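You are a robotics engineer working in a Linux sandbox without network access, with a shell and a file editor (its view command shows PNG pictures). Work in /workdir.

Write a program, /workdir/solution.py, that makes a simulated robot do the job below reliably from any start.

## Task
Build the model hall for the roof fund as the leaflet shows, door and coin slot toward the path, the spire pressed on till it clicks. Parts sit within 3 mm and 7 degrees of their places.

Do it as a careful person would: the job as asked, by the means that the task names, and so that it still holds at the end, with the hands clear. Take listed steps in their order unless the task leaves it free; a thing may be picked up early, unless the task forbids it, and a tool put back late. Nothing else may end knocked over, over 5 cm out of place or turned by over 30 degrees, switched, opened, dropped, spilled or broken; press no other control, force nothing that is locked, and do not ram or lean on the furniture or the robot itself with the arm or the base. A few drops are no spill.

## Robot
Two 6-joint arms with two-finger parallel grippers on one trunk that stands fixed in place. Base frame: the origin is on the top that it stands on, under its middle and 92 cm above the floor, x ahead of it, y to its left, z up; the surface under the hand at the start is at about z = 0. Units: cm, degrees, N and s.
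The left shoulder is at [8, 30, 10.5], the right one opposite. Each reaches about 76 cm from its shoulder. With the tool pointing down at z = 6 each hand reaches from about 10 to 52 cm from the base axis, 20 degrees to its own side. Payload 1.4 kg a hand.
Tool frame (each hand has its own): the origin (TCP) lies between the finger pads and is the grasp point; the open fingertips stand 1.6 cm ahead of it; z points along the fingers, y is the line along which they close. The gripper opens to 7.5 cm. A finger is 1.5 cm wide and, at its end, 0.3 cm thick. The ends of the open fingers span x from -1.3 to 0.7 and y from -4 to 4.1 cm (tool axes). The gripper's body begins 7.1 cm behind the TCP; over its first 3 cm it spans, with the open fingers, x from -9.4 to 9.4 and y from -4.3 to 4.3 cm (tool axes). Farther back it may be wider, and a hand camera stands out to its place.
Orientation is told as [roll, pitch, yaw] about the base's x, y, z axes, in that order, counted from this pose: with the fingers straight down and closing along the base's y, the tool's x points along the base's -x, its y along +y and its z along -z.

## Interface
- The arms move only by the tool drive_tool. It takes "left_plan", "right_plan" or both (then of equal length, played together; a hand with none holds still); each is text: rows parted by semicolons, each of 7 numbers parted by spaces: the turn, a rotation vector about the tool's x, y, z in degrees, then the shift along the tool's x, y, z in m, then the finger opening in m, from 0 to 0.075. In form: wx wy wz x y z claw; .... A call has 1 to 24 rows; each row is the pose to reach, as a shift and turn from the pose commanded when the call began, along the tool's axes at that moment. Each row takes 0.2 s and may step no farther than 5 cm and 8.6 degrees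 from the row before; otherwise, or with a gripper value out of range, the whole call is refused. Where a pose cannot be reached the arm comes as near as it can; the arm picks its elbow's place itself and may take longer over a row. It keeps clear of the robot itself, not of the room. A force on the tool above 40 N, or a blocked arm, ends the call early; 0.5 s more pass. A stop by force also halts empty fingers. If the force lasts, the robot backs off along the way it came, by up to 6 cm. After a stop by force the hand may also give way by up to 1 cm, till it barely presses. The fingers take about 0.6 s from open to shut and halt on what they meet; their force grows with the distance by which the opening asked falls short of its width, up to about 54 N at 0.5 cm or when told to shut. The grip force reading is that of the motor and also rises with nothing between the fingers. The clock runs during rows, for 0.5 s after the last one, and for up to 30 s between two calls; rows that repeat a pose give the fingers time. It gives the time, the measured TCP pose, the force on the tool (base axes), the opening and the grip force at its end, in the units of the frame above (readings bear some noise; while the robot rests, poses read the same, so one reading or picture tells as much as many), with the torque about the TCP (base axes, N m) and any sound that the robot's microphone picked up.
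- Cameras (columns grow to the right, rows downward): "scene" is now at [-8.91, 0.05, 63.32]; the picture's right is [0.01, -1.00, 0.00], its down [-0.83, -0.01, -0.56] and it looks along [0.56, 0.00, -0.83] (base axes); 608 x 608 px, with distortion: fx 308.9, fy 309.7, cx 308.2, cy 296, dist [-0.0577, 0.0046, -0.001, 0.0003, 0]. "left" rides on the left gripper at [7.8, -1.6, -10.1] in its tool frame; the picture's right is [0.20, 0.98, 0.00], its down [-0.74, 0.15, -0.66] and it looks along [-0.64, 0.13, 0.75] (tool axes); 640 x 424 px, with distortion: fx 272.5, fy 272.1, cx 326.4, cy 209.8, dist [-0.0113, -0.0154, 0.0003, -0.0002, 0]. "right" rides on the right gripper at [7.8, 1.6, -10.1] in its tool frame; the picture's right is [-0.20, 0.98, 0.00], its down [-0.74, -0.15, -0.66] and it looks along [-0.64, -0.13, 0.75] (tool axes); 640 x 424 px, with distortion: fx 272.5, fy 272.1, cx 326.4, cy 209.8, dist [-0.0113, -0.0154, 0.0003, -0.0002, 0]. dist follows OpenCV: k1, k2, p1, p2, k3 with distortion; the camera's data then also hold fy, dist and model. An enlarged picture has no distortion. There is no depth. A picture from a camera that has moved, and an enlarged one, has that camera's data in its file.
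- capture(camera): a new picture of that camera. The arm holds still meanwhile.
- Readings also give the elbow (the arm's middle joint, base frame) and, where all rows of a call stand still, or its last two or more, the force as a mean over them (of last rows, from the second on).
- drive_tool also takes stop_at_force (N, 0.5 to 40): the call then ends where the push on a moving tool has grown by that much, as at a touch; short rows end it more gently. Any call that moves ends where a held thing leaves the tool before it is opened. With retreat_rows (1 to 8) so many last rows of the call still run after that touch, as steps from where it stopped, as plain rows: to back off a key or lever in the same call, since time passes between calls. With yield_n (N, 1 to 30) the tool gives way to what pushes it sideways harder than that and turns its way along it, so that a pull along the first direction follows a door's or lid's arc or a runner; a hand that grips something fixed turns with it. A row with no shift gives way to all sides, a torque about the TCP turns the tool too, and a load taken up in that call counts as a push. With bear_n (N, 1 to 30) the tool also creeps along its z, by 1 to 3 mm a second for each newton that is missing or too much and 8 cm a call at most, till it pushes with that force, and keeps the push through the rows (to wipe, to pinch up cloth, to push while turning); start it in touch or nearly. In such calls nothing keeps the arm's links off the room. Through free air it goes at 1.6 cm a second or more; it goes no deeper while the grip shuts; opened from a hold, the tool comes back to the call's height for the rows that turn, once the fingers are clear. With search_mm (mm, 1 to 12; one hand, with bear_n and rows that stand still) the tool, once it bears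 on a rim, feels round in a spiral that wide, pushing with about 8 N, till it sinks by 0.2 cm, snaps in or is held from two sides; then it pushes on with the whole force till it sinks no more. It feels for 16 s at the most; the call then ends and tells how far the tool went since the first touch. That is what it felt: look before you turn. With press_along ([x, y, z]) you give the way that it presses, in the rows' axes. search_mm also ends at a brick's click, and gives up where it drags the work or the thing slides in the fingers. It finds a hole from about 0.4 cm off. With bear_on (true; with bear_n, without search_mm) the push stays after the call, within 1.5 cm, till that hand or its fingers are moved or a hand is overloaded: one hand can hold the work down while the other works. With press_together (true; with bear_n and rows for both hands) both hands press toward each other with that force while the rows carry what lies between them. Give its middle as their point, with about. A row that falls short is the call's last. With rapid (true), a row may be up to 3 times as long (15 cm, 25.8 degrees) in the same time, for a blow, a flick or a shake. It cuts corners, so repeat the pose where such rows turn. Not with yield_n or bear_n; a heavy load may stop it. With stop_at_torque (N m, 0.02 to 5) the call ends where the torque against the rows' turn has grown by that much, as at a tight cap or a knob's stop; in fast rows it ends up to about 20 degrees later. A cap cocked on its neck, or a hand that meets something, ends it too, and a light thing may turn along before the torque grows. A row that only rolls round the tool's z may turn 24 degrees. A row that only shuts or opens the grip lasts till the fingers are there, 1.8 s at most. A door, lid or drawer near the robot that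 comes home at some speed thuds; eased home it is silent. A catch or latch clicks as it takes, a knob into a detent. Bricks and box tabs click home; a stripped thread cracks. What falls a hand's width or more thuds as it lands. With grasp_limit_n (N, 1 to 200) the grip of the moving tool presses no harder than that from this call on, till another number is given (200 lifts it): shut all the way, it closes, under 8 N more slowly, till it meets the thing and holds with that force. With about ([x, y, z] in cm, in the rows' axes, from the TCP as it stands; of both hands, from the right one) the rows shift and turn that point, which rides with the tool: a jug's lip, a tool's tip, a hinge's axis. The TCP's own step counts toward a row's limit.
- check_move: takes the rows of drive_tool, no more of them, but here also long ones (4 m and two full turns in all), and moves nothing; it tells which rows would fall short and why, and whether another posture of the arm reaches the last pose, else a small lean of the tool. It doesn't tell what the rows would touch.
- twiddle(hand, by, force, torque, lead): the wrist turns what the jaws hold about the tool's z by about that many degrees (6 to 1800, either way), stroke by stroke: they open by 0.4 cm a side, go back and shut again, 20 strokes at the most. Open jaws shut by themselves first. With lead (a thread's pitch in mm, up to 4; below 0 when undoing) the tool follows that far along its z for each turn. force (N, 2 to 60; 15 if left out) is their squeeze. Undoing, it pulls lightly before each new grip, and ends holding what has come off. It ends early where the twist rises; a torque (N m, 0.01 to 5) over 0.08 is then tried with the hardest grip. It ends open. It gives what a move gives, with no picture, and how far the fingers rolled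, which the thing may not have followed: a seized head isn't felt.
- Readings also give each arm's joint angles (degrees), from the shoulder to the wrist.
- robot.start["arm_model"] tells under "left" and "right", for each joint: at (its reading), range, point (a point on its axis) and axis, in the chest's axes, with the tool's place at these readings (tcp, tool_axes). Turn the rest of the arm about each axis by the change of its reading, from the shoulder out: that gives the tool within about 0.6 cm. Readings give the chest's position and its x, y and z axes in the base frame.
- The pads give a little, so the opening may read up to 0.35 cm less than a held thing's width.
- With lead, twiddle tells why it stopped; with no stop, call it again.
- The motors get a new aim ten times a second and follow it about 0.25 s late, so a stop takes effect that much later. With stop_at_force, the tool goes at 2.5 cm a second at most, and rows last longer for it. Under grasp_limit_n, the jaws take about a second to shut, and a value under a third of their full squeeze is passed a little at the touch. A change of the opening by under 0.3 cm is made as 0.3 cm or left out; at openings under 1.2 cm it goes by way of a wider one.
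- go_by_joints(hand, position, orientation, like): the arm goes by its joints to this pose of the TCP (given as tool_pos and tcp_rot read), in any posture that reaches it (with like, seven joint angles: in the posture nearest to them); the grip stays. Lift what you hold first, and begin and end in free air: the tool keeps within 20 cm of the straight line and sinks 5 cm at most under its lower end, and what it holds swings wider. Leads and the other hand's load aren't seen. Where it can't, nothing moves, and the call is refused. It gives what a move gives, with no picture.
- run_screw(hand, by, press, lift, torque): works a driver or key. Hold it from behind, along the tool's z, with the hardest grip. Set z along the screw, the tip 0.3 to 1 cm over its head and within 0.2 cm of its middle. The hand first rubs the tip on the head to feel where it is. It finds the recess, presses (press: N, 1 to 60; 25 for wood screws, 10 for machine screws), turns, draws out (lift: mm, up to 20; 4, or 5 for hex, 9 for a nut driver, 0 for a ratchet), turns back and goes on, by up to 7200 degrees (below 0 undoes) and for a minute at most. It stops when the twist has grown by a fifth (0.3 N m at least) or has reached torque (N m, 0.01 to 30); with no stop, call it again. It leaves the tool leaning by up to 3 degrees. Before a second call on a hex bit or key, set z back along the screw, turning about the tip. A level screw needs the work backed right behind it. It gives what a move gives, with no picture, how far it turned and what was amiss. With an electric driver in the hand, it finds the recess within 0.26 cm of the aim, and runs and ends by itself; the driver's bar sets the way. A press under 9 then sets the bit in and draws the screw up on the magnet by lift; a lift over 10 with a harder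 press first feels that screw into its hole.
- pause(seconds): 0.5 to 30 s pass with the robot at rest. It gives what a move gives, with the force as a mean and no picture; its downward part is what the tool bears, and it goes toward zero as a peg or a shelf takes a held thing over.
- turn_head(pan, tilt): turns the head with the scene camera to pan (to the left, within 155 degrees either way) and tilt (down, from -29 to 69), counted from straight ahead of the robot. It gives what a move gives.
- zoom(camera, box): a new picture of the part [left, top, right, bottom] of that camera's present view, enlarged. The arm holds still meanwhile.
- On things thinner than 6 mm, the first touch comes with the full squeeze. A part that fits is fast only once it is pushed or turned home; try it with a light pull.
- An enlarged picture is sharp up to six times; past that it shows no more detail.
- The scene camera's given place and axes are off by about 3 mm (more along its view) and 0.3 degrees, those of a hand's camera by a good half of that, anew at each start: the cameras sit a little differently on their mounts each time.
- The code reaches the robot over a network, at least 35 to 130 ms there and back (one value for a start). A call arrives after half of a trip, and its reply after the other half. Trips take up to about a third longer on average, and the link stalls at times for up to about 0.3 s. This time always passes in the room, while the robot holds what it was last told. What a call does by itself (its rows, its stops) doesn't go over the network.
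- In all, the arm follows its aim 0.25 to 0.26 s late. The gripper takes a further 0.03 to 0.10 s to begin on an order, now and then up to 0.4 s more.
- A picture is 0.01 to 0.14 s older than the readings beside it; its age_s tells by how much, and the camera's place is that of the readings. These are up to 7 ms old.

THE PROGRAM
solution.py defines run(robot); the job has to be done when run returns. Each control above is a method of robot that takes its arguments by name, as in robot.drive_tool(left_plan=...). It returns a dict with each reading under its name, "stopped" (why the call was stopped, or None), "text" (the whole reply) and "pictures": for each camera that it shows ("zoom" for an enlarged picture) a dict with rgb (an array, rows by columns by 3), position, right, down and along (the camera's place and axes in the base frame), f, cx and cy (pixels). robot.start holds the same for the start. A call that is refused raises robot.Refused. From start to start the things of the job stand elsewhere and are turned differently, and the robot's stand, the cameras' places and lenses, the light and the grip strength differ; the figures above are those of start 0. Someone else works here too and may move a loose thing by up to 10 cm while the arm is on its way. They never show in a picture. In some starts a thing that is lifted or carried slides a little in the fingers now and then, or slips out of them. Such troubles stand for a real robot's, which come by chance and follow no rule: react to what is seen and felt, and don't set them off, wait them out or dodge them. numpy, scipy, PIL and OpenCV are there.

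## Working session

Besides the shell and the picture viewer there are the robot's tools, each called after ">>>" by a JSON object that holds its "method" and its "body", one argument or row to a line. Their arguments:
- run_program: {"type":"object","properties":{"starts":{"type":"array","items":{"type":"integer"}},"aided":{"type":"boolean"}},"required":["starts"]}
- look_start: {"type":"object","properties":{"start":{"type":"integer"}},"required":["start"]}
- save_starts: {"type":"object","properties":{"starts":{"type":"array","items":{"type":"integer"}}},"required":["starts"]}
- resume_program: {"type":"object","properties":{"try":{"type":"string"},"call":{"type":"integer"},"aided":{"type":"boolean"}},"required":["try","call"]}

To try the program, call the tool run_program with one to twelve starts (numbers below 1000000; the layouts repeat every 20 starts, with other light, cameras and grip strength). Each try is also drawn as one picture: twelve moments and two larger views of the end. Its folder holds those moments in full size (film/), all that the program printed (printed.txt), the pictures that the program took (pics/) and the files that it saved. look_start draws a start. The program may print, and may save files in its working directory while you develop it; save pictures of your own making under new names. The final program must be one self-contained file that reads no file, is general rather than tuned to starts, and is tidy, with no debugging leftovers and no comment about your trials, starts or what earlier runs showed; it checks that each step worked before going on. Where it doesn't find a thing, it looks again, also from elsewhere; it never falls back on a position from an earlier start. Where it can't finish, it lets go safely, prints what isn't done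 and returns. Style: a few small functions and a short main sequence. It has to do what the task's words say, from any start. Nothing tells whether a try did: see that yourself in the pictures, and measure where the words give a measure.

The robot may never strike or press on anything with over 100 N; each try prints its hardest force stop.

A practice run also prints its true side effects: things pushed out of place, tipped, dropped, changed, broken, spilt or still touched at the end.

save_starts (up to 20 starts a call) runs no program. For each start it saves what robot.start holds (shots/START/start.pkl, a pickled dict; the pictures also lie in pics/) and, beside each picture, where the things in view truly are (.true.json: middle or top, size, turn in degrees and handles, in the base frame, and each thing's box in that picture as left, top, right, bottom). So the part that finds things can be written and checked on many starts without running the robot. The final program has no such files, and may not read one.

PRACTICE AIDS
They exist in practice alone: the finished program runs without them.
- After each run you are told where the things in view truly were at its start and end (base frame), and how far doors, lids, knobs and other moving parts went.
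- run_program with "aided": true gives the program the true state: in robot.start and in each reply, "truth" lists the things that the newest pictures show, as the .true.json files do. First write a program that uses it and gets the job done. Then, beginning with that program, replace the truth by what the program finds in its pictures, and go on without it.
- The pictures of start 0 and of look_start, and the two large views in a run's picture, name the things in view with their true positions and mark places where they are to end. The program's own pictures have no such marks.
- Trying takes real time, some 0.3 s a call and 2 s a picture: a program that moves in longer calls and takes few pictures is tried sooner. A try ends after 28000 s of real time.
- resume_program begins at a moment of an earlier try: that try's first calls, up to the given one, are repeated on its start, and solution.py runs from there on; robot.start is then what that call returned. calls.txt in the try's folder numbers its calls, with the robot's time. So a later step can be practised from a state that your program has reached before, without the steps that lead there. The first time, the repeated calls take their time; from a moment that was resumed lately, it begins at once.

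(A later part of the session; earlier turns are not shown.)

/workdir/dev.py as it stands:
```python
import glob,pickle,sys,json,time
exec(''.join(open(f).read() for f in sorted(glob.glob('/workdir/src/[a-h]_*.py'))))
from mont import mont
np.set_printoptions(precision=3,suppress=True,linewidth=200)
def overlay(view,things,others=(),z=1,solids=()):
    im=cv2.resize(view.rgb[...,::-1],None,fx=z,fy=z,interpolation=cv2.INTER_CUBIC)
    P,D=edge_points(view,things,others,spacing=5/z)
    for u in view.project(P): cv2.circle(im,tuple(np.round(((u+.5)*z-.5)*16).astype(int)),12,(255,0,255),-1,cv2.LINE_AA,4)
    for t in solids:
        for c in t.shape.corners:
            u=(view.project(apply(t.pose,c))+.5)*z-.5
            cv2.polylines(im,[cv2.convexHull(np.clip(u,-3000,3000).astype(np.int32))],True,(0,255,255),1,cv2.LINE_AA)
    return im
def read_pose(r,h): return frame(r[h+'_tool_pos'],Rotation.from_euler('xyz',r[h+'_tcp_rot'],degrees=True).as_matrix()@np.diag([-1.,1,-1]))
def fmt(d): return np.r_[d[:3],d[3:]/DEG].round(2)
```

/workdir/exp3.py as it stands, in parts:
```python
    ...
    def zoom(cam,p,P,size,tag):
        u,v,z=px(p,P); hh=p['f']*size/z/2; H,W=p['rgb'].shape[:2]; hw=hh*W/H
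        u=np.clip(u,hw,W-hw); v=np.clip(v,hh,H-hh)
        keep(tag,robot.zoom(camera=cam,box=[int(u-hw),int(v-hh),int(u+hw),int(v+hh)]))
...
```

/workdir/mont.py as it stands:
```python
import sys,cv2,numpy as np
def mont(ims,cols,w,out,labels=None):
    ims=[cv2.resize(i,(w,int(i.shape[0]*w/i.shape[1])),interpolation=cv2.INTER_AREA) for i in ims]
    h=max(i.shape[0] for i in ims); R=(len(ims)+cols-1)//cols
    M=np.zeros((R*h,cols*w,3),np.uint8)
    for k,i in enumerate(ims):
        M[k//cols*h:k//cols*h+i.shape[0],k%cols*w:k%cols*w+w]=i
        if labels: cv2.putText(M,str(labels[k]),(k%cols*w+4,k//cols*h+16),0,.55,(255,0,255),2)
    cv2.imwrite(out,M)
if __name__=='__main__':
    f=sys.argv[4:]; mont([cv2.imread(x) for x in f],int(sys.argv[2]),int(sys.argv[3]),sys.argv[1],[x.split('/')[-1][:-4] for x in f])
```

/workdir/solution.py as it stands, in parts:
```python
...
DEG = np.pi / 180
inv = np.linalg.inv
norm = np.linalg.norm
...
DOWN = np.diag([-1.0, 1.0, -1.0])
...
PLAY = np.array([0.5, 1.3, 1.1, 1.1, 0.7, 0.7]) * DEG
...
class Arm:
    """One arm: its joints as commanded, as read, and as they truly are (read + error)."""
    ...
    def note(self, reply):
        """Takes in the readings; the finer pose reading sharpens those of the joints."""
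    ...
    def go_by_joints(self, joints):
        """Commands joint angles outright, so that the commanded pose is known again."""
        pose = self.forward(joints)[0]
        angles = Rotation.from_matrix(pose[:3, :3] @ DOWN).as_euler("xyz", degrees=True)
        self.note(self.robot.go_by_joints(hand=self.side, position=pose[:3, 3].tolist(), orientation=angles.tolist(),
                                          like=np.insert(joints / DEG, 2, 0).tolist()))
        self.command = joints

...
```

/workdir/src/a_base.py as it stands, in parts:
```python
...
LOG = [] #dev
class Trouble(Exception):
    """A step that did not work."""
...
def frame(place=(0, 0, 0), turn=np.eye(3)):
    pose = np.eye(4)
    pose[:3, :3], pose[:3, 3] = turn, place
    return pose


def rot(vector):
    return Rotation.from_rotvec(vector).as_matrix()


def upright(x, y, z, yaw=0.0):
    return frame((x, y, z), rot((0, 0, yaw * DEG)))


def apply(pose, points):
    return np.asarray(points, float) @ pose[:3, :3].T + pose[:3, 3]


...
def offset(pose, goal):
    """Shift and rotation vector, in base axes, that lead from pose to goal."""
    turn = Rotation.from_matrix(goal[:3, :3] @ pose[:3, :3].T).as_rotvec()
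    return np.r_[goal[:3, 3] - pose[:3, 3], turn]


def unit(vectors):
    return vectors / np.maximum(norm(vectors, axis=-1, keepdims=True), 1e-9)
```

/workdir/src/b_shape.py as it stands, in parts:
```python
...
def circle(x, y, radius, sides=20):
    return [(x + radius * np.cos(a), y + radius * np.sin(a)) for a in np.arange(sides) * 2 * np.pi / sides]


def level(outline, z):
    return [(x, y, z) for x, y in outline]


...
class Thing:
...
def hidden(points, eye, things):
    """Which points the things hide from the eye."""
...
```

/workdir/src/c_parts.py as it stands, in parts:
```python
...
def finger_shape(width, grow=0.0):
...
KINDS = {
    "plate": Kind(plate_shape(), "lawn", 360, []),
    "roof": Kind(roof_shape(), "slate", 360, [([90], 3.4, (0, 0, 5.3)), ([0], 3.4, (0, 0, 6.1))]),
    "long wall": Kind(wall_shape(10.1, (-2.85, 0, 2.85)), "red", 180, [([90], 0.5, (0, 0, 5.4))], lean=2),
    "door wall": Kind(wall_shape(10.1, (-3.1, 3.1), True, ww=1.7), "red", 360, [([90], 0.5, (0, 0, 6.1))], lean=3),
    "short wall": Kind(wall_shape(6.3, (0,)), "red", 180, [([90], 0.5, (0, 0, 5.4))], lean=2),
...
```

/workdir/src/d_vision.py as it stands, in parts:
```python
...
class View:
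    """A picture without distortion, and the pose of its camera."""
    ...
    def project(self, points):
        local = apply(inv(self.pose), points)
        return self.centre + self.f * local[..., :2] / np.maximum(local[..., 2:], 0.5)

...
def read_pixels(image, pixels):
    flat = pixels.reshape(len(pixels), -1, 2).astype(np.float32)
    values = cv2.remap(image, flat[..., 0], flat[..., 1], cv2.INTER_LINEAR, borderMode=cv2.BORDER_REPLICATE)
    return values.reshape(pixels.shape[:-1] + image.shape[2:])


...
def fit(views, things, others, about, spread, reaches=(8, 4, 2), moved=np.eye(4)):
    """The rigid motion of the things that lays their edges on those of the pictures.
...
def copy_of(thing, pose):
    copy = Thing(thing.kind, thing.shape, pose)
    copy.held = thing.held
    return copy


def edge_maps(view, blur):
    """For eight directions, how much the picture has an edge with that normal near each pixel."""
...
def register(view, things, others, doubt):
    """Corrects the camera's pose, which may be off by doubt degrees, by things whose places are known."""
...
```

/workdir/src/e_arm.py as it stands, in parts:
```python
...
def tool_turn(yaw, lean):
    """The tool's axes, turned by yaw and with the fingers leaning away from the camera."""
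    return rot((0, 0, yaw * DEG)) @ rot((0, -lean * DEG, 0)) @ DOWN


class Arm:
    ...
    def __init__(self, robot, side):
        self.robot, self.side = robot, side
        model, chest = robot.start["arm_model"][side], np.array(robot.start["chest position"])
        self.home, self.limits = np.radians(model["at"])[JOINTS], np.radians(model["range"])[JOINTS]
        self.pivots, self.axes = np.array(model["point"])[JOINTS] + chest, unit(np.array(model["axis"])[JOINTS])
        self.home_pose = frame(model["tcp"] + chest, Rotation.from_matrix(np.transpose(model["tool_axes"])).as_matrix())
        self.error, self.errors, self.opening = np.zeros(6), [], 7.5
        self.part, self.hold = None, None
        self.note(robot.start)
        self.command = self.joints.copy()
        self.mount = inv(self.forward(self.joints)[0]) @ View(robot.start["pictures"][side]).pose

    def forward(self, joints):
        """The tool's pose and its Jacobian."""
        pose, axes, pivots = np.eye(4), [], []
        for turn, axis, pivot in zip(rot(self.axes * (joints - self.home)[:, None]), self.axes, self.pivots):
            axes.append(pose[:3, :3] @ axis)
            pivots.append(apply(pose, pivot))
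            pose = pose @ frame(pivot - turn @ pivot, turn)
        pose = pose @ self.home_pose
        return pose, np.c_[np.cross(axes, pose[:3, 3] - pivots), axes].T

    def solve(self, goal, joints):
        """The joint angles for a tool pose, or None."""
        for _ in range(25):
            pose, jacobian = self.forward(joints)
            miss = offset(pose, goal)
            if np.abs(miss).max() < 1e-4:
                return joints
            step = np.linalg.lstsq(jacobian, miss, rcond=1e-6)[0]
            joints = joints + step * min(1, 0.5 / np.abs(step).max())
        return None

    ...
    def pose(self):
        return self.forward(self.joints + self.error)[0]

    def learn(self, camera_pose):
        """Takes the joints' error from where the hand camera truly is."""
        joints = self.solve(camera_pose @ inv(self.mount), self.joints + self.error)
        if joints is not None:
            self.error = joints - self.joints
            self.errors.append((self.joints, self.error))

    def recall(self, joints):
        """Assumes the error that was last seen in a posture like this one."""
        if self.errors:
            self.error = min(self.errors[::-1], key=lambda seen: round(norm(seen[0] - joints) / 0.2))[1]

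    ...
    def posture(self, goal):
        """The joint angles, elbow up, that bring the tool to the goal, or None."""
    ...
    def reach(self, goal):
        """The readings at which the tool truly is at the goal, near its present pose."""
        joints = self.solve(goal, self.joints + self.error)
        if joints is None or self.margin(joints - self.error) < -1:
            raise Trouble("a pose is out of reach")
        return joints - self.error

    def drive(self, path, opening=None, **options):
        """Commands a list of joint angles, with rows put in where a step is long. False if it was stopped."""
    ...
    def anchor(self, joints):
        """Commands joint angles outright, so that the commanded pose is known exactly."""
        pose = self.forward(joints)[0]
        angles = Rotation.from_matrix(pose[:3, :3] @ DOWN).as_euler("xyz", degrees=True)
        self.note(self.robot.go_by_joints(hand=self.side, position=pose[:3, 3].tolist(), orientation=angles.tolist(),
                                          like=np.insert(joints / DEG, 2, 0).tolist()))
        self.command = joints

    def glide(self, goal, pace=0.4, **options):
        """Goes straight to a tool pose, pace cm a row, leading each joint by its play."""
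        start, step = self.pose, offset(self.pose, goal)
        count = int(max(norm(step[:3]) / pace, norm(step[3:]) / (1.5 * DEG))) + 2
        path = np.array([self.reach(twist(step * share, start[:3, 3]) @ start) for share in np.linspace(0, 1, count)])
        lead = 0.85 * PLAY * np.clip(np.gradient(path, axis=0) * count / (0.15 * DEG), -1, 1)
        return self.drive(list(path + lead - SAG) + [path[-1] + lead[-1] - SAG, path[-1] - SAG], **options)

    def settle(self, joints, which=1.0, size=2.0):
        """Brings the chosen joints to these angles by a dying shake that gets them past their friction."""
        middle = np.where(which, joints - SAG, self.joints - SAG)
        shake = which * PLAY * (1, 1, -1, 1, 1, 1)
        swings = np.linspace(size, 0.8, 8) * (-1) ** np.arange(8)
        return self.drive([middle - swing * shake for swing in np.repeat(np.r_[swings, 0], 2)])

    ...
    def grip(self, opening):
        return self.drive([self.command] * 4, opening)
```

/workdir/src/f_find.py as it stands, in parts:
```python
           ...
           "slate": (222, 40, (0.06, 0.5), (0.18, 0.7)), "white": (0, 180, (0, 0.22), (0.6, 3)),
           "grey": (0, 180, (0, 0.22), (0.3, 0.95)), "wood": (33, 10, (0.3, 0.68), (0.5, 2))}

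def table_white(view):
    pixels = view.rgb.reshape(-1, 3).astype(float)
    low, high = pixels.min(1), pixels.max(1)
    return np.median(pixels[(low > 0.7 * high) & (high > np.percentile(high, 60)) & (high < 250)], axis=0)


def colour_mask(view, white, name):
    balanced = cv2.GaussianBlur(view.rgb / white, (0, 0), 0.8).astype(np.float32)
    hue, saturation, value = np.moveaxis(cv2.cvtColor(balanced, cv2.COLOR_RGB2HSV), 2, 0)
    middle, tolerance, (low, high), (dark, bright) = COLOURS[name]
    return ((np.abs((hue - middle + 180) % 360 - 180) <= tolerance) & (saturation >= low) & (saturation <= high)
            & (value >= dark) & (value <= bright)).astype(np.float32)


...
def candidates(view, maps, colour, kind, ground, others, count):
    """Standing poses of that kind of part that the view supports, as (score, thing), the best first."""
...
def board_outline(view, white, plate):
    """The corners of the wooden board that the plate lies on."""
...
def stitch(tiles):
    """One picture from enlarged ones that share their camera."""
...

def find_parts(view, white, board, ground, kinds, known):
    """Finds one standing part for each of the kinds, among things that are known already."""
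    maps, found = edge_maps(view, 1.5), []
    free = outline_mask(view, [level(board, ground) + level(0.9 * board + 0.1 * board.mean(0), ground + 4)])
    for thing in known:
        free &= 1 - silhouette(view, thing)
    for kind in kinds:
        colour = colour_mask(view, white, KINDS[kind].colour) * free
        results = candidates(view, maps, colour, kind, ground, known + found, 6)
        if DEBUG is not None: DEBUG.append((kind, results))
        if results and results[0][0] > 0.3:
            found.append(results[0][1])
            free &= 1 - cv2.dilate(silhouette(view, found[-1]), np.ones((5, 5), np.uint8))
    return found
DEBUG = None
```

```bash
cd /workdir; cat > src/g_site.py <<'E'


# ---------------------------------------------------------------- the work place

def raised(pose, height):
    return frame((0, 0, height)) @ pose


def hand_points(arm, opening):
    """Points on the fingers, the gripper's body, the wrist and the camera, in the tool's frame."""
    points = []
    for z in np.linspace(1.7, -7, 15):
        half, thick = np.interp(z, (-7, 1.7), (2.5, 0.4)), np.interp(z, (-7, 1.7), (2.6, 0.3))
        points += [(x * half, side * (opening / 2 + y), z) for x in (-1, 0, 1) for side in (-1, 1) for y in (0, thick)]
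    points += itertools.product(np.linspace(-3.3, 3.3, 5), np.linspace(-5.5, 5.5, 9), (-7, -10))
    points += [point for z in (-13, -16, -20) for point in level(circle(0, 0, 4.5, 12), z)]
    points += [arm.mount[:3, 3] + corner for corner in itertools.product((-1.4, 0, 1.4), repeat=3)]
    return np.vstack([points, np.linspace(arm.mount[:3, 3], (3, 0, -13), 6)])


class Site:
    """The arms, the board, and every part as it was last seen."""

    def __init__(self, robot):
        self.robot, self.arms = robot, [Arm(robot, side) for side in ("left", "right")]
        self.plate, self.loose, self.built = None, [], []
        self.board, self.ground = None, 0.0

    @property
    def standing(self):
        return [thing for thing in self.built + self.loose if not thing.held]

    def gaps(self, points, things):
        """How far the points are from each thing, from the board, from what is round it and from the leaflet."""
        gaps = []
        for thing in things:
            local = apply(inv(thing.pose), points)
            gaps.append(min((local @ planes[:, :3].T + planes[:, 3]).max(1).min() for planes in thing.shape.solids))
        outward = unit(self.board + np.roll(self.board, 1, axis=0) - 2 * self.board.mean(0))
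        beyond = points[:, :2] @ outward.T - (self.board * outward).sum(1)
        height = points[:, 2] - self.ground
        return np.array(gaps + [height.min(), np.maximum(2 - beyond.max(1), height - 9).min(),
                                np.maximum(-beyond[:, outward[:, 0].argmax()], height - 30).min()])

    def swing(self, arm, joints, opening=None):
        """Takes the hand up by the shoulder, over everything, and down to these readings."""
        points, start_error = hand_points(arm, max(arm.width, opening or 0)), arm.error
        if arm.part:
            points = np.vstack([points, apply(arm.hold, np.vstack(arm.part.shape.corners))])
        arm.recall(joints)
        for lift in np.arange(0, 50, 4) * DEG:
            over = np.linspace(arm.joints + start_error, joints + arm.error, 24) - SHOULDER * lift
            if all(self.gaps(apply(arm.forward(one)[0], points), self.standing).min() > 2.5 for one in over):
                break
        up, across = arm.joints - SHOULDER * (lift + PLAY[1]), joints - SHOULDER * (lift + PLAY[1])
        if not (arm.drive([up, up]) and arm.drive([across, across, joints - SAG, joints - SAG], opening)):
            raise Trouble("the arm was stopped on its way: " + arm.reply["stopped"])

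    def park(self, arm):
        if norm(arm.joints - PARKED) > 10 * DEG:
            self.swing(arm, PARKED)
            arm.anchor(PARKED)

    def look(self, arm, doubt=3, about=None, span=None):
        """A picture of the hand camera, if wanted enlarged about a point, which tells where the hand truly is."""
        if about is None:
            view = View(self.robot.capture(camera=arm.side)["pictures"][arm.side])
        else:
            view = View(self.robot.start["pictures"][arm.side])
            view.pose = arm.pose @ arm.mount
            half = view.size / 2 * min(view.f * span / norm(about - view.pose[:3, 3]) / view.size[1], 1)
            middle = np.clip(view.project(about), half, view.size - half)
            box = [int(value) for value in np.r_[middle - half, middle + half]]
            view = View(self.robot.zoom(camera=arm.side, box=box)["pictures"]["zoom"])
        view.pose = arm.pose @ arm.mount
        found = register(view, self.standing, self.in_view(arm), doubt)
        if found > 0.45:
            arm.learn(view.pose)
        LOG.append(("look", arm.side, view, [copy_of(t, t.pose) for t in self.in_view(arm)], found, arm.joints, arm.error)) #dev
        if found <= 0.45:
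            raise Trouble("the hand camera does not show what was expected")
        return view

    def in_view(self, arm):
        """All that the hand camera may show, with the hand and what it holds at their present places."""
        hand = Thing("hand", finger_shape(arm.width, 0.15), arm.pose)
        hand.held = True
        if arm.part:
            arm.part.pose = arm.pose @ arm.hold
        return self.built + self.loose + [hand]

    def refit(self, arm, view, thing, spread, reaches=(8, 4, 2), about=None):
        """Moves one thing to where the view shows it; gives the share of its edges that were found."""
        motion, found = fit([view], [thing], self.in_view(arm), thing.pose if about is None else about, spread, reaches)
        if found > 0.4:
            thing.pose = motion @ thing.pose
            if thing is arm.part:
                arm.hold = inv(arm.pose) @ thing.pose
        LOG.append(("refit", thing.kind, thing.pose, found, offset(inv(motion) @ thing.pose, thing.pose))) #dev
        return found

    def survey(self):
        """An enlarged head camera view of the whole board, and the table's white."""
        wide = View(self.robot.capture(camera="scene")["pictures"]["scene"])
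        white = table_white(wide)
        if self.plate is None:
            results = candidates(wide, edge_maps(wide, 1.3), colour_mask(wide, white, "lawn"), "plate", 2.0, [], 3)
            if not results or results[0][0] < 0.5:
                raise Trouble("the base plate was not found")
            self.board = board_outline(wide, white, results[0][1])
        pixels = wide.project(level(self.board, self.ground) + level(self.board, self.ground + 6))
        low, high = np.clip(pixels.min(0), 0, None), np.minimum(pixels.max(0), wide.size)
        side = int(max(high[1] - low[1], (high[0] - low[0]) / 3) + 8)
        corners = np.clip([(x, (low[1] + high[1] - side) / 2) for x in np.linspace(low[0], high[0] - side, 3)], 0, wide.size - side)
        view = View(stitch([self.robot.zoom(camera="scene", box=[x, y, x + side, y + side])["pictures"]["zoom"]
                            for x, y in corners.astype(int).tolist()]))
        if self.plate is None:
            self.plate = plate = results[0][1]
            plate.pose = fit([view], [plate], [], plate.pose, [1, 1, 1, 1e-4, 1e-4, 5 * DEG], (10, 5, 2))[0] @ plate.pose
            self.built, self.ground = [plate], plate.pose[2, 3]
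        register(view, [self.plate], self.built, 0.5)
        return view, white


# ---------------------------------------------------------------- choosing the hand and the grasp

def grasp_frame(turn, lean, pad):
    axes = tool_turn(turn, lean)
    return frame(pad - 0.7 * axes[:, 2], axes)


def clear_height(part, grasp):
    """How far the hand has to rise to get its fingertips off the part."""
    return np.vstack(part.shape.corners)[:, 2].max() - apply(grasp, (0, 0, 1.7))[2] + 0.6


def stance_cost(site, arm, pose, rise, opening, things):
    """How awkward it is to have the hand at this pose and rise from it; infinite where it can't be done."""
    postures = [arm.posture(raised(pose, height)) for height in (0, rise)]
    margin = min(-1 if joints is None else arm.margin(joints) for joints in postures)
    if margin < 4:
        return np.inf
    points = apply(pose, hand_points(arm, opening))
    gaps = site.gaps(np.vstack([points + (0, 0, height) for height in np.linspace(0, rise, 4)]), things)
    if gaps.min() < 0.05:
        return np.inf
    return np.exp(-gaps / 0.6).sum() + 2 / margin + norm(pose[:2, 3] - arm.pivots[0, :2]) / 60


def plans(site, part, seats, entry):
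    """The ways to take the part to one of the seats, as (cost, arm, grasp, width, seat's number), the best first."""
    ways, others = [], [thing for thing in site.standing if thing is not part]
    for arm, (turn, width, pad), lean in itertools.product(site.arms, KINDS[part.kind].grips, range(-24, 41, 8)):
        grasp = grasp_frame(turn, lean, pad)
        rise = clear_height(part, grasp)
        cost = ((lean - 12) / 25) ** 2
        cost += stance_cost(site, arm, part.pose @ grasp, max(rise, part.shape.sunk + 1), width + 1.8, site.standing)
        for number, seat in enumerate(seats if cost < np.inf else []):
            total = cost + stance_cost(site, arm, seat @ grasp, max(rise, entry + 1), width + 1.2, others)
            if total < np.inf:
                ways.append((total, arm, grasp, width, number))
    return sorted(ways, key=lambda way: way[0])
E
python3 - <<'E'
s=open('/workdir/src/f_find.py').read()
s=s.replace('''"grey": (0, 180, (0, 0.22), (0.3, 0.95)),''','''"grey": (0, 180, (0, 0.22), (0.3, 0.95)), "blue": (218, 15, (0.55, 1), (0.15, 2)),
          ''')
s=s.replace('''        if DEBUG is not None: DEBUG.append((kind, results))
        if results and results[0][0] > 0.3:''','''        if kind == "door wall":
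            blue = colour_mask(view, white, "blue")
            results.sort(key=lambda result: -result[0] * (1 + door_shows(view, blue, result[1])))
        LOG.append(("find", kind, [(s, t.pose) for s, t in results[:5]])) #dev
        if results and results[0][0] > 0.45:''').replace("DEBUG = None\n","")
s=s.replace('''def find_parts(''','''def door_shows(view, blue, wall):
    """How much of the wall's door is blue in the view."""
    door = apply(wall.pose, [(-0.4, y, z) for y in (-0.7, 0.7) for z in (2, 3, 4)])
    return read_pixels(blue, view.project(door)).mean() * (1 - hidden(door - 0.3 * wall.pose[:3, 0], view.pose[:3, 3], [wall]).mean())


def find_parts(''')
open('/workdir/src/f_find.py','w').write(s)
E
cat > tplan.py <<'E'
from dev import *
def layout(off):
    class R: start=pickle.load(open('shots/0/start.pkl','rb'))
    S=Site(R); S.ground=2; S.board=np.array([[19.2,36.6],[19.2,-25.9],[53,-25.9],[53,36.6]])+off
    mk=lambda k,x,y:Thing(k,KINDS[k].shape,upright(x+off[0],y+off[1],2))
    S.plate=mk('plate',29.3,5.2); S.built=[S.plate]
    S.loose=[mk(*a) for a in [('post',23.8,-9.8),('post',23.8,-15.3),('post',29.3,-9.8),('post',29.3,-15.3),('door wall',23.8,25.2),('long wall',29.8,25.2),('short wall',35.8,21.2),('short wall',35.8,30.7),('roof',44.3,-15.3),('tower',45.8,31.2),('chimney',45.8,19.2),('step',45.8,11.2),('sign',23.8,-21.8),('tree',30.3,-21.8),('spire',45.8,25.2)]]
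    return S
steps=[('post',6.1,-5.5,.5,180,1.5),('post',6.1,5.5,.5,-90,1.5),('post',-1.1,-5.5,.5,90,1.5),('post',-1.1,5.5,.5,0,1.5),('short wall',2.5,5.5,2,90,6.5),('short wall',2.5,-5.5,2,90,6.5),('long wall',6.1,0,2,0,6.5),('door wall',-1.1,0,2,0,6.5),
('step',-3.05,0,1.5,0,.5),('roof',2.5,0,7.7,0,.9),('chimney',5.1,-5.2,11.7,0,1.2),('tower',2.5,0,12.9,0,1.2),('spire',2.5,0,16.6,0,1),('tree',-5.6,6.6,.5,0,1.5),('sign',-5.6,-6.6,.5,0,1.5)]
if __name__=='__main__':
  for off in eval(sys.argv[1]):
    S=layout(np.array(off)); print(off)
    for k,x,y,z,yaw,e in steps:
        t=time.time(); per=KINDS[k].period; seats=[S.plate.pose@upright(x,y,z,yaw+a) for a in range(0,360,max(per,30))]
        W=sorted([w+(p,) for p in S.loose if p.kind==k for w in plans(S,p,seats,e)],key=lambda w:w[0])
        if not W: print('  ',k,'NONE'); p=[p for p in S.loose if p.kind==k][0]; n=0
        else:
            c,a,g,w,n,p=W[0]; ang=lambda P:(np.arctan2(-P[0,1],P[1,1])/DEG).round()
            print('   %-10s %d ways %.2f %s lean %.0f yaw %.0f->%.0f'%(k,len(W),c,a.side,np.arcsin(-g[2,0])/DEG,ang(p.pose@g),ang(seats[n]@g)),(a.posture(p.pose@g)/DEG).round()[3:],(a.posture(seats[n]@g)/DEG).round()[3:],'%.1fs'%(time.time()-t))
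        S.loose.remove(p); p.pose=seats[n]; S.built.append(p)
E
python3 tplan.py "[(0,0),(0,-10),(-5,10)]"
```

```text
(0, 0)
   post NONE
   post       8 ways 2.47 left lean 24 yaw -0->-90 [ 67. 111.  61.] [ 56.  69. -59.] 1.6s
   post       11 ways 1.51 right lean 16 yaw -0->90 [ 56. 100.  39.] [ 58.  80. -36.] 1.0s
   post       6 ways 1.83 right lean 16 yaw 90->90 [ 58.  76. -58.] [ 68.  82. -28.] 0.6s
   short wall 16 ways 1.79 left lean 16 yaw -90->-0 [ 63.  75. -74.] [ 58. 100.  36.] 0.8s
   short wall 4 ways 2.25 left lean 24 yaw 90->-0 [ 68. 114.  95.] [ 58. 109.  51.] 0.4s
   long wall  5 ways 1.86 left lean 16 yaw -90->-90 [ 64.  74. -79.] [ 65.  78. -49.] 0.4s
   door wall  4 ways 1.64 left lean 16 yaw -90->-90 [ 68.  74. -76.] [ 61.  79. -41.] 0.3s
   step NONE
   roof       3 ways 2.34 right lean 24 yaw 90->90 [ 65.  67. -72.] [ 70.  75. -36.] 0.6s
   chimney    12 ways 2.70 left lean 24 yaw -0->-90 [39. 97. 15.] [ 74.  73. -44.] 0.9s
   tower      12 ways 2.75 left lean 24 yaw -0->-0 [37. 89. -2.] [ 73. 107.  45.] 0.9s
   spire      54 ways 3.46 left lean 24 yaw -0->-30 [34. 93.  7.] [71. 96. 14.] 4.5s
   tree       41 ways 2.57 right lean 24 yaw -30->-0 [ 50. 109.  52.] [ 69. 113.  69.] 4.9s
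   sign       7 ways 1.65 right lean 16 yaw -0->-0 [54. 97. 25.] [ 58. 104.  58.] 0.7s
(0, -10)
   post       20 ways 1.75 right lean 8 yaw -90->90 [68. 98. 97.] [ 67.  84. -53.] 2.3s
   post       10 ways 1.62 right lean 16 yaw 90->-0 [ 67.  74. -76.] [ 65. 102.  46.] 1.7s
   post       15 ways 1.29 right lean 16 yaw -0->90 [56. 98. 30.] [ 57.  78. -48.] 1.1s
   post       10 ways 1.51 right lean 16 yaw -0->-0 [52. 96. 23.] [ 62. 103.  54.] 0.6s
   short wall 10 ways 2.18 left lean 16 yaw -90->-0 [ 62.  75. -73.] [ 65. 102.  48.] 0.7s
   short wall 4 ways 2.49 right lean 24 yaw 90->-0 [ 64.  76. -35.] [ 51. 105.  38.] 0.4s
   long wall  4 ways 2.25 left lean 24 yaw -90->-90 [ 55.  69. -62.] [ 60.  74. -40.] 0.4s
   door wall  6 ways 1.97 left lean 24 yaw -90->-90 [ 56.  70. -54.] [ 55.  77. -33.] 0.3s
   step NONE
   roof       6 ways 1.99 right lean 16 yaw 90->90 [ 70.  74. -84.] [ 75.  79. -45.] 0.6s
   chimney    12 ways 3.32 right lean 32 yaw -0->-0 [ 64. 113.  44.] [ 59. 110.  36.] 1.0s
   tower      3 ways 3.04 left lean 32 yaw -0->-90 [26. 98. 12.] [ 66.  70. -37.] 1.0s
   spire      33 ways 3.77 left lean 32 yaw -30->-60 [24. 84. -9.] [62. 86. -6.] 5.6s
   tree       122 ways 1.84 right lean 16 yaw -60->0 [ 56. 103.  56.] [ 61. 104.  61.] 4.7s
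   sign       6 ways 1.48 right lean 16 yaw -0->-0 [54. 88. -6.] [ 55. 102.  46.] 0.7s
(-5, 10)
   post       6 ways 1.86 left lean 8 yaw 180->-0 [  71.   82. -110.] [63. 95. 37.] 1.8s
   post       23 ways 1.66 left lean 16 yaw -0->-90 [ 66. 105.  70.] [ 63.  75. -70.] 1.5s
   post       16 ways 1.46 left lean 16 yaw -90->-0 [ 54.  82. -31.] [ 58. 102.  50.] 0.9s
   post       8 ways 1.48 left lean 16 yaw -90->-90 [ 57.  83. -27.] [ 64.  76. -62.] 0.5s
   short wall 14 ways 1.55 left lean 16 yaw 90->-0 [ 60. 105.  67.] [58. 97. 24.] 0.8s
   short wall 8 ways 1.68 left lean 16 yaw 90->-0 [ 66. 106.  88.] [ 59. 101.  44.] 0.4s
   long wall  13 ways 1.48 left lean 16 yaw 90->-90 [ 66. 106.  76.] [ 63.  76. -59.] 0.4s
   door wall  2 ways 2.93 left lean -16 yaw 90->90 [76. 79. 41.] [ 66.  75. 109.] 0.3s
   step NONE
   roof       7 ways 1.99 left lean 24 yaw -90->-90 [ 62.  73. -43.] [ 72.  69. -58.] 0.5s
   chimney    26 ways 2.18 left lean 16 yaw -0->-0 [45. 90.  1.] [ 75. 100.  40.] 0.8s
   tower      10 ways 2.41 left lean 24 yaw -0->-0 [ 37.  82. -18.] [ 71. 105.  37.] 0.7s
   spire      50 ways 3.14 left lean 24 yaw -0->-30 [32. 86. -9.] [71. 93.  6.] 3.2s
   tree       41 ways 1.88 left lean 16 yaw -90->-0 [ 63.  83. -24.] [61. 99. 33.] 7.0s
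   sign       21 ways 1.88 right lean 16 yaw -0->-0 [ 57. 103.  55.] [ 68. 105.  72.] 0.7s
```

```bash
cd /workdir; cat > v.py <<'E'
from tplan import *
S=layout(np.zeros(2))
for k,x,y,z,yaw,e in steps[:8]:
    p=[p for p in S.loose if p.kind==k][0]; S.loose.remove(p); p.pose=S.plate.pose@upright(x,y,z,yaw); S.built.append(p)
p=[p for p in S.loose if p.kind=='step'][0]; seat=S.plate.pose@upright(-3.05,0,1.5)
for a in S.arms:
  for lean in (8,16,24,32):
    g=grasp_frame(0,lean,KINDS['step'].grips[0][2])
    for P,o,T in ((p.pose,6.2,S.standing),(seat,5.6,S.built)):
        G=S.gaps(apply(P@g,hand_points(a,o)),T); print(a.side,lean,round(a.margin(a.posture(P@g))),G.min().round(2),([t.kind for t in T]+['ground','out','far'])[G.argmin()],end=' | ')
    print()
S=layout(np.zeros(2)); seat=S.plate.pose@upright(6.1,-5.5,.5,180)
for p in S.loose[:4]:
 for a in S.arms:
  for turn in (0,90,180,270):
   for lean in (-8,0,8):
    g=grasp_frame(turn,lean,np.array([0,0,5.6])); J=[a.posture(raised(P@g,h)) for P in (p.pose,seat) for h in (0,4)]
    m=[round(a.margin(j)) if j is not None else -99 for j in J]
    if min(m)>-4: print(p.pose[:2,3],a.side,turn,lean,m,(J[1]/DEG).round(),(J[3]/DEG).round())
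E
python3 v.py
```

```text
left 8 22 0.65 ground | left 8 31 0.03 post | 
left 16 34 -0.13 post | left 16 36 0.13 plate | 
left 24 47 -0.19 post | left 24 42 -1.09 out | 
left 32 59 -0.46 post | left 32 47 -2.82 out | Traceback (most recent call last):
  File "/workdir/v.py", line 10, in <module>
    G=S.gaps(apply(P@g,hand_points(a,o)),T); print(a.side,lean,round(a.margin(a.posture(P@g))),G.min().round(2),([t.kind for t in T]+['ground','out','far'])[G.argmin()],end=' | ')
                                                                     ~~~~~~~~^^^^^^^^^^^^^^^^
  File "<string>", line 511, in margin
TypeError: unsupported operand type(s) for -: 'NoneType' and 'float'
```

```bash
cd /workdir; python3 - <<'E'
s=open('src/g_site.py').read()
s=s.replace('''        height = points[:, 2] - self.ground
        return np.array(gaps + [height.min(), np.maximum(2 - beyond.max(1), height - 9).min(),
                                np.maximum(-beyond[:, outward[:, 0].argmax()], height - 30).min()])''',
'''        height, (near, *sides, far) = points[:, 2] - self.ground, outward[:, 0].argsort()
        return np.array(gaps + [height.min(), np.maximum(2 - beyond[:, sides].max(1), height - 9).min(),
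                                np.maximum(-beyond[:, far], height - 30).min()])''')
i=s.index('def plans(')
s=s[:i]+'''def best_plan(site, parts, seats, entry):
    """The best way to take one of the parts to one of the seats: (part, arm, grasp, width, seat's number), or None."""
    picks, best, least = [], None, np.inf
    for part, arm, lean in itertools.product(parts, site.arms, range(-24, 41, 4)):
        for turn, width, pad in KINDS[part.kind].grips:
            picks.append((((lean - 12) / 25) ** 2, part, arm, grasp_frame(turn, lean, pad), width))
    for cost, part, arm, grasp, width in sorted(picks, key=lambda pick: pick[0]):
        rise, others = clear_height(part, grasp), [thing for thing in site.standing if thing is not part]
        if cost + 1.2 < least:
            cost += stance_cost(site, arm, part.pose @ grasp, max(rise, part.shape.sunk + 1), width + 1.6, site.standing)
        for number, seat in enumerate(seats):
            if cost + 0.6 < least:
                total = cost + stance_cost(site, arm, seat @ grasp, max(rise, entry + 1), width + 1, others)
                if total < least:
                    best, least = (part, arm, grasp, width, number), total
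    LOG.append(("plan", least, best and (best[0].kind, best[1].side) + best[2:])) #dev
    return best
'''
open('src/g_site.py','w').write(s)
s=open('src/a_base.py').read()
s=s.replace('''def rot(vector):
    return Rotation.from_rotvec(vector).as_matrix()
''','''def rot(vector):
    return cv2.Rodrigues(np.array(vector, float))[0]
''').replace('''    turn = Rotation.from_matrix(goal[:3, :3] @ pose[:3, :3].T).as_rotvec()
    return np.r_[goal[:3, 3] - pose[:3, 3], turn]''','''    turn = Rotation.from_matrix(goal[:3, :3] @ pose[:3, :3].T).as_rotvec()
    return np.concatenate([goal[:3, 3] - pose[:3, 3], turn])''')
open('src/a_base.py','w').write(s)
s=open('src/e_arm.py').read()
i=s.index('        pose, axes, pivots = np.eye(4), [], []'); j=s.index('    def solve')
s=s[:i]+'''        turn, shift, axes, pivots = np.eye(3), np.zeros(3), np.zeros((6, 3)), np.zeros((6, 3))
        for k, vector in enumerate(self.axes * (joints - self.home)[:, None]):
            axes[k], pivots[k] = turn @ self.axes[k], turn @ self.pivots[k] + shift
            turn = turn @ rot(vector)
            shift = pivots[k] - turn @ self.pivots[k]
        pose = frame(shift, turn) @ self.home_pose
        return pose, np.hstack([np.cross(axes, pose[:3, 3] - pivots), axes]).T

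'''+s[j:]
s=s.replace("for _ in range(25):","for _ in range(16):")
open('src/e_arm.py','w').write(s)
s=open('tplan.py').read()
s=s.replace("W=sorted([w+(p,) for p in S.loose if p.kind==k for w in plans(S,p,seats,e)],key=lambda w:w[0])","W=best_plan(S,[p for p in S.loose if p.kind==k],seats,e)").replace("c,a,g,w,n,p=W[0]","p,a,g,w,n=W; c=LOG[-1][1]")
open('tplan.py','w').write(s)
E
python3 tplan.py "[(0,0)]"; sed -i '3,12d' v.py; python3 v.py
```

```text
(0, 0)
   post NONETraceback (most recent call last):
  File "/workdir/tplan.py", line 20, in <module>
    print('   %-10s %d ways %.2f %s lean %.0f yaw %.0f->%.0f'%(k,len(W),c,a.side,np.arcsin(-g[2,0])/DEG,ang(p.pose@g),ang(seats[n]@g)),(a.posture(p.pose@g)/DEG).round()[3:],(a.posture(seats[n]@g)/DEG).round()[3:],'%.1fs'%(time.time()-t))
                                                                                                                                        ~~~~~~~~~~~~~~~~~~~^~~~
TypeError: unsupported operand type(s) for /: 'NoneType' and 'float'
Traceback (most recent call last):
  File "/workdir/v.py", line 7, in <module>
    g=grasp_frame(turn,lean,np.array([0,0,5.6])); J=[a.posture(raised(P@g,h)) for P in (p.pose,seat) for h in (0,4)]
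                                                                                               ^^^^
NameError: name 'seat' is not defined. Did you mean: 'set'?
```

```bash
cd /workdir; python3 - <<'E'
s=open('src/g_site.py').read()
s=s.replace('''        if cost + 1.2 < least:
            cost += stance_cost(''','''        if cost + 1.2 > least:
            break
        cost += stance_cost(''')
open('src/g_site.py','w').write(s)
E
python3 tplan.py "[(0,0)]"; sed -i '2a S=layout(np.zeros(2)); seat=S.plate.pose@upright(6.1,-5.5,.5,180)' v.py; python3 v.py
```

```text
(0, 0)
   post NONE
   post       5 ways 2.32 left lean 20 yaw -0->-90 [ 71. 108.  60.] [ 59.  73. -58.] 2.1s
   post       5 ways 1.53 right lean 16 yaw -0->90 [ 56. 100.  39.] [ 58.  80. -36.] 0.7s
   post       5 ways 1.86 right lean 20 yaw 90->90 [ 57.  73. -59.] [ 61.  80. -28.] 0.6s
   short wall 5 ways 1.83 left lean 16 yaw -90->-0 [ 63.  75. -74.] [ 58. 100.  36.] 0.7s
   short wall 5 ways 2.19 left lean 20 yaw 90->-0 [ 68. 110.  92.] [ 62. 106.  50.] 0.5s
   long wall  5 ways 1.85 left lean 20 yaw -90->-90 [ 64.  70. -82.] [ 61.  74. -50.] 0.4s
   door wall  5 ways 1.70 left lean 16 yaw -90->-90 [ 68.  74. -76.] [ 61.  79. -41.] 0.2s
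   step       5 ways 6.04 left lean 8 yaw -0->-0 [66. 93. 24.] [57. 96. 48.] 0.4s
   roof       5 ways 2.38 right lean 24 yaw 90->90 [ 65.  67. -72.] [ 70.  75. -36.] 0.6s
   chimney    5 ways 2.73 left lean 24 yaw -0->-90 [39. 97. 15.] [ 74.  73. -44.] 1.2s
   tower      5 ways 2.76 left lean 24 yaw -0->-0 [37. 89. -2.] [ 73. 107.  45.] 1.0s
   spire      5 ways 3.48 left lean 28 yaw -0->-60 [28. 94.  7.] [ 66.  82. -16.] 5.2s
   tree       5 ways 2.33 right lean 20 yaw -30->-0 [ 52. 106.  50.] [ 71. 109.  68.] 4.7s
   sign       5 ways 1.65 right lean 12 yaw -0->-0 [56. 95. 23.] [ 61. 100.  57.] 0.6s
[ 29.3 -15.3] right 270 8 [-1, -1, 15, 5] [ 29.  -0. 104.  80.  97. 119.] [ 47.  37.  54.  83.  85. -43.]
```

```bash
cd /workdir; cat > src/h_work.py <<'E'


# ---------------------------------------------------------------- picking

KIT = ["roof", "long wall", "door wall"] + ["short wall"] * 2 + ["post"] * 4 + ["tower", "step", "chimney", "spire", "tree", "sign"]
IN_FINGERS = np.array([0.4, 0.1, 0.4, 0.7 * DEG, 5 * DEG, 0.7 * DEG])


def find_loose(site):
    """Finds the parts that are not built in yet, with the arms out of the way."""
    for arm in site.arms:
        site.park(arm)
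    view, white = site.survey()
    kinds = list(KIT)
    for thing in site.built[1:]:
        kinds.remove(thing.kind)
    site.loose = find_parts(view, white, site.board, site.ground, kinds, site.built)
    LOG.append(("survey", view, [copy_of(t, t.pose) for t in site.standing])) #dev


def shoulder_turn(arm, drop):
    """The turn of the shoulder that lowers the hand by drop."""
    return -drop / arm.forward(arm.joints)[1][2, 1]


def spot(site, arm, part, doubt=3):
    view = site.look(arm, doubt)
    if site.refit(arm, view, part, KINDS[part.kind].standing) < 0.5:
        raise Trouble(f"the {part.kind} is not where it was")


def pick(site, arm, part, grasp, width):
    rise = clear_height(part, grasp)
    above = arm.posture(raised(part.pose @ grasp, rise))
    arm.recall(above)
    site.swing(arm, above - arm.error - SHOULDER * 4 * DEG, min(width + 1.6, 7.5))
    spot(site, arm, part, doubt=7)
    arm.glide(raised(part.pose @ grasp, rise), pace=0.8)
    spot(site, arm, part)
    arm.glide(raised(part.pose @ grasp, 0.6))
    for _ in range(3):
        goal = arm.reach(part.pose @ grasp)
        arm.settle(goal - SHOULDER * shoulder_turn(arm, 0.6), size=1.5)
        arm.dip(goal[1])
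        spot(site, arm, part)
        LOG.append(("grasp miss", offset(arm.pose, part.pose @ grasp))) #dev
        if norm(offset(arm.pose, part.pose @ grasp)[:3]) < 0.2:
            break
    arm.grip(0)
    if not width - 0.45 < arm.width < width + 0.45:
        raise Trouble(f"the fingers did not close on the {part.kind}")
    view = site.look(arm)
    site.refit(arm, view, part, [0.3, 0.3, 0.03, 2 * DEG, 2 * DEG, 6 * DEG])
    arm.part, arm.hold, part.held = part, inv(arm.pose) @ part.pose, True
    arm.glide(raised(arm.pose, part.shape.sunk + 1), pace=0.25)
E
cat > exp6.py <<'E'

import pickle, traceback
def run(robot):
    site = Site(robot)
    try:
        for arm in site.arms:
            arm.anchor(arm.joints - SHOULDER * 20 * DEG); arm.anchor(PARKED)
        robot.turn_head(pan=0, tilt=55)
        find_loose(site)
        wide = View(robot.capture(camera="scene")["pictures"]["scene"])
        for kind in ("post", "door wall", "short wall", "roof", "tower", "chimney", "step", "spire", "tree", "sign"):
          try:
            parts = [p for p in site.loose if p.kind == kind]
            part, arm, grasp, width, _ = best_plan(site, parts[:1], [parts[0].pose], 1.5)
            for other in site.arms:
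                if other is not arm: site.park(other)
            pick(site, arm, part, grasp, width)
            v = site.look(arm); f = site.refit(arm, v, part, IN_FINGERS, about=arm.pose)
            print(kind, arm.side, round(arm.width, 2), round(f, 2))
            site.look(arm, 1, apply(part.pose, (0, 0, 1.5)), 8)
            site.swing(arm, np.radians([20, 0, 80, 30, 90, 0]))
            s = 1 if arm.side == "right" else -1
            for z in ((0.1, 1, 0.05), (-0.45, .75, .48)):
                z = unit(np.array(z) * (1, s, 1)); y = unit(np.cross(z, (-.7, 0, .7))) * s
                for flip in (1, -1):
                    R = np.array([np.cross(y * flip, z), y * flip, z]).T
                    try: r = robot.go_by_joints(hand=arm.side, position=[22, -3 * s, 36], orientation=Rotation.from_matrix(R @ DOWN).as_euler("xyz", degrees=True).tolist())
                    except robot.Refused as e: print(str(e)[:80]); continue
                    arm.note(r); P = apply(arm.pose @ arm.hold, (0, 0, 2.5)); c = wide.project(P); h = wide.f * (11 if kind == "roof" else 7 if "wall" in kind else 5.5) / norm(P - wide.pose[:3, 3])
                    LOG.append(("show", kind, View(robot.zoom(camera="scene", box=[int(x) for x in np.r_[c - h, c + h]])["pictures"]["zoom"]), arm.pose @ arm.hold))
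                    break
            arm.anchor(np.radians([20, 0, 80, 30, 90, 0])); arm.anchor(np.radians([-75, 15, 60, 60, 90, 0])); arm.grip(7.5)
            site.loose.remove(part); arm.part = None; arm.anchor(PARKED)
          except Exception:
            print(kind, traceback.format_exc()[-300:]); arm.part = None; arm.grip(7.5)
    finally:
        for e in LOG:
            for v in e:
                if isinstance(v, View): v.image = None
        plain = lambda v: {"view": dict(v.__dict__)} if isinstance(v, View) else {"thing": (v.kind, v.pose, v.held)} if isinstance(v, Thing) else [plain(x) for x in v] if isinstance(v, (list, tuple)) else v
        pickle.dump(plain(LOG), open("log.pkl", "wb"))
E
cat src/[a-h]_*.py exp6.py > solution.py; python3 -c "import solution"
```

```text
(no output)
```

>>> {"method": "run_program", "body": {
  "starts": [0]
}}

```text
start 0: the program ran to its end; ended at 380 s after 235 calls; force stops 0; side effects: fund front on the floor; fund end1 on the floor; picture: runs/009_start0/film.png
truly, at the start (base frame, cm): corner post middle [23.8, -9.8, 6.0], turned -90.0 degrees; corner post middle [23.8, -15.3, 6.0], turned -90.0 degrees; corner post middle [29.3, -9.8, 6.0], turned -90.0 degrees; corner post middle [29.3, -15.3, 6.0], turned -90.0 degrees; door wall middle [23.8, 25.2, 5.3], turned -90.0 degrees; long window wall middle [29.8, 25.2, 5.3], turned -90.0 degrees; short window wall middle [35.8, 21.2, 5.3], turned -90.0 degrees; short window wall middle [35.8, 30.7, 5.3], turned -90.0 degrees; model roof middle [44.3, -15.3, 5.2], turned -90.0 degrees; bell tower middle [45.8, 31.2, 4.4], turned -90.0 degrees; chimney middle [45.8, 19.2, 3.8], turned -90.0 degrees; door step middle [45.8, 11.2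, 2.8], turned -90.0 degrees; lawn sign middle [23.8, -21.8, 4.7], turned -90.0 degrees; model tree middle [30.3, -21.8, 5.6], turned -90.0 degrees; spire middle [45.8, 25.2, 4.0], turned -90.0 degrees; dinner bun middle [49.0, -34.5, 2.2]
truly, at the end (base frame, cm): corner post middle [44.7, -30.6, 2.1], turned -90.0 degrees; corner post middle [23.8, -15.3, 6.0], turned -90.0 degrees; corner post middle [29.3, -9.8, 6.0], turned -90.0 degrees; corner post middle [29.3, -15.3, 6.0], turned -90.0 degrees; long window wall middle [29.8, 25.2, 5.3], turned -90.0 degrees; short window wall middle [35.8, 21.2, 5.3], turned -90.0 degrees; model roof middle [44.2, -15.4, 5.2], turned -90.0 degrees; chimney middle [3.8, 45.2, 0.8], turned -35.0 degrees; door step middle [45.9, 11.1, 2.8], turned -90.0 degrees; lawn sign middle [23.8, -21.8, 4.7], turned -84.0 degrees; model tree middle [51.5, -11.8, 3.5], turned 11.0 degrees; spire middle [45.8, 25.1, 4.0], turned -90.0 degrees; measuring cup middle [33.9, 48.0, 3.0], turned 110.0 degrees; lawn base middle [29.3, 5.2, 3.0], turned -90.0 degrees; hall model board middle [36.8, 5.2, 1.7], turned -90.0 degrees; soup bowl middle [49.5, 46.0, 2.7], turned 90.0 degrees
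raise Trouble("the arm was stopped on its way: " + arm.reply["stopped"])
<run_path>.Trouble: the arm was stopped on its way: stopped in row 18 (right hand): the arm was blocked; the commanded pose is now the measured one

door wall left 0.63 0.45
it found no way there; nothing moved
it found no way there; nothing moved
it found no way there; nothing moved
it found no way there; nothing moved
short wall left 0.42 0.8
it found no way there; nothing moved
it found no way there; nothing moved
it found no way there; nothing moved
it found no way there; nothing moved
roof right 3.39 0.92
roof 50, in run
    site.look(arm, 1, apply(part.pose, (0, 0, 1.5)), 8)
    ~~~~~~~~~^^^^^^^^^^^^^^^^^^^^^^^^^^^^^^^^^^^^^^^^^^
  File "solution.py", line 789, in look
    raise Trouble("the hand camera does not show what was expected")
<run_path>.Trouble: the hand camera does not show what was expected

tower left 2.52 0.73
it found no way there; nothing moved
it found no way there; nothing moved
it found no way there; nothing moved
it found no way there; nothing moved
chimney left 1.5 0.61
it found no way there; nothing moved
it found no way there; nothing moved
it found no way there; nothing moved
it found no way there; nothing moved
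step left 4.29 0.89
step 50, in run
    site.look(arm, 1, apply(part.pose, (0, 0, 1.5)), 8)
    ~~~~~~~~~^^^^^^^^^^^^^^^^^^^^^^^^^^^^^^^^^^^^^^^^^^
  File "solution.py", line 789, in look
    raise Trouble("the hand camera does not show what was expected")
<run_path>.Trouble: the hand camera does not show what was expected

spire ):
  File "solution.py", line 948, in run
    v = site.look(arm); f = site.refit(arm, v, part, IN_FINGERS, about=arm.pose)
  File "solution.py", line 789, in look
    raise Trouble("the hand camera does not show what was expected")
<run_path>.Trouble: the hand camera does not show what was expected

tree right 2.82 0.71
tree ^^
  File "solution.py", line 765, in swing
    raise Trouble("the arm was stopped on its way: " + arm.reply["stopped"])
<run_path>.Trouble: the arm was stopped on its way: stopped in row 15 (right hand): the arm was blocked (forearm on something outside); the commanded pose is now the measured one

sign t, grasp, width)
    ~~~~^^^^^^^^^^^^^^^^^^^^^^^^^^^^^^^
  File "solution.py", line 927, in pick
    view = site.look(arm)
  File "solution.py", line 789, in look
    raise Trouble("the hand camera does not show what was expected")
<run_path>.Trouble: the hand camera does not show what was expected
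```

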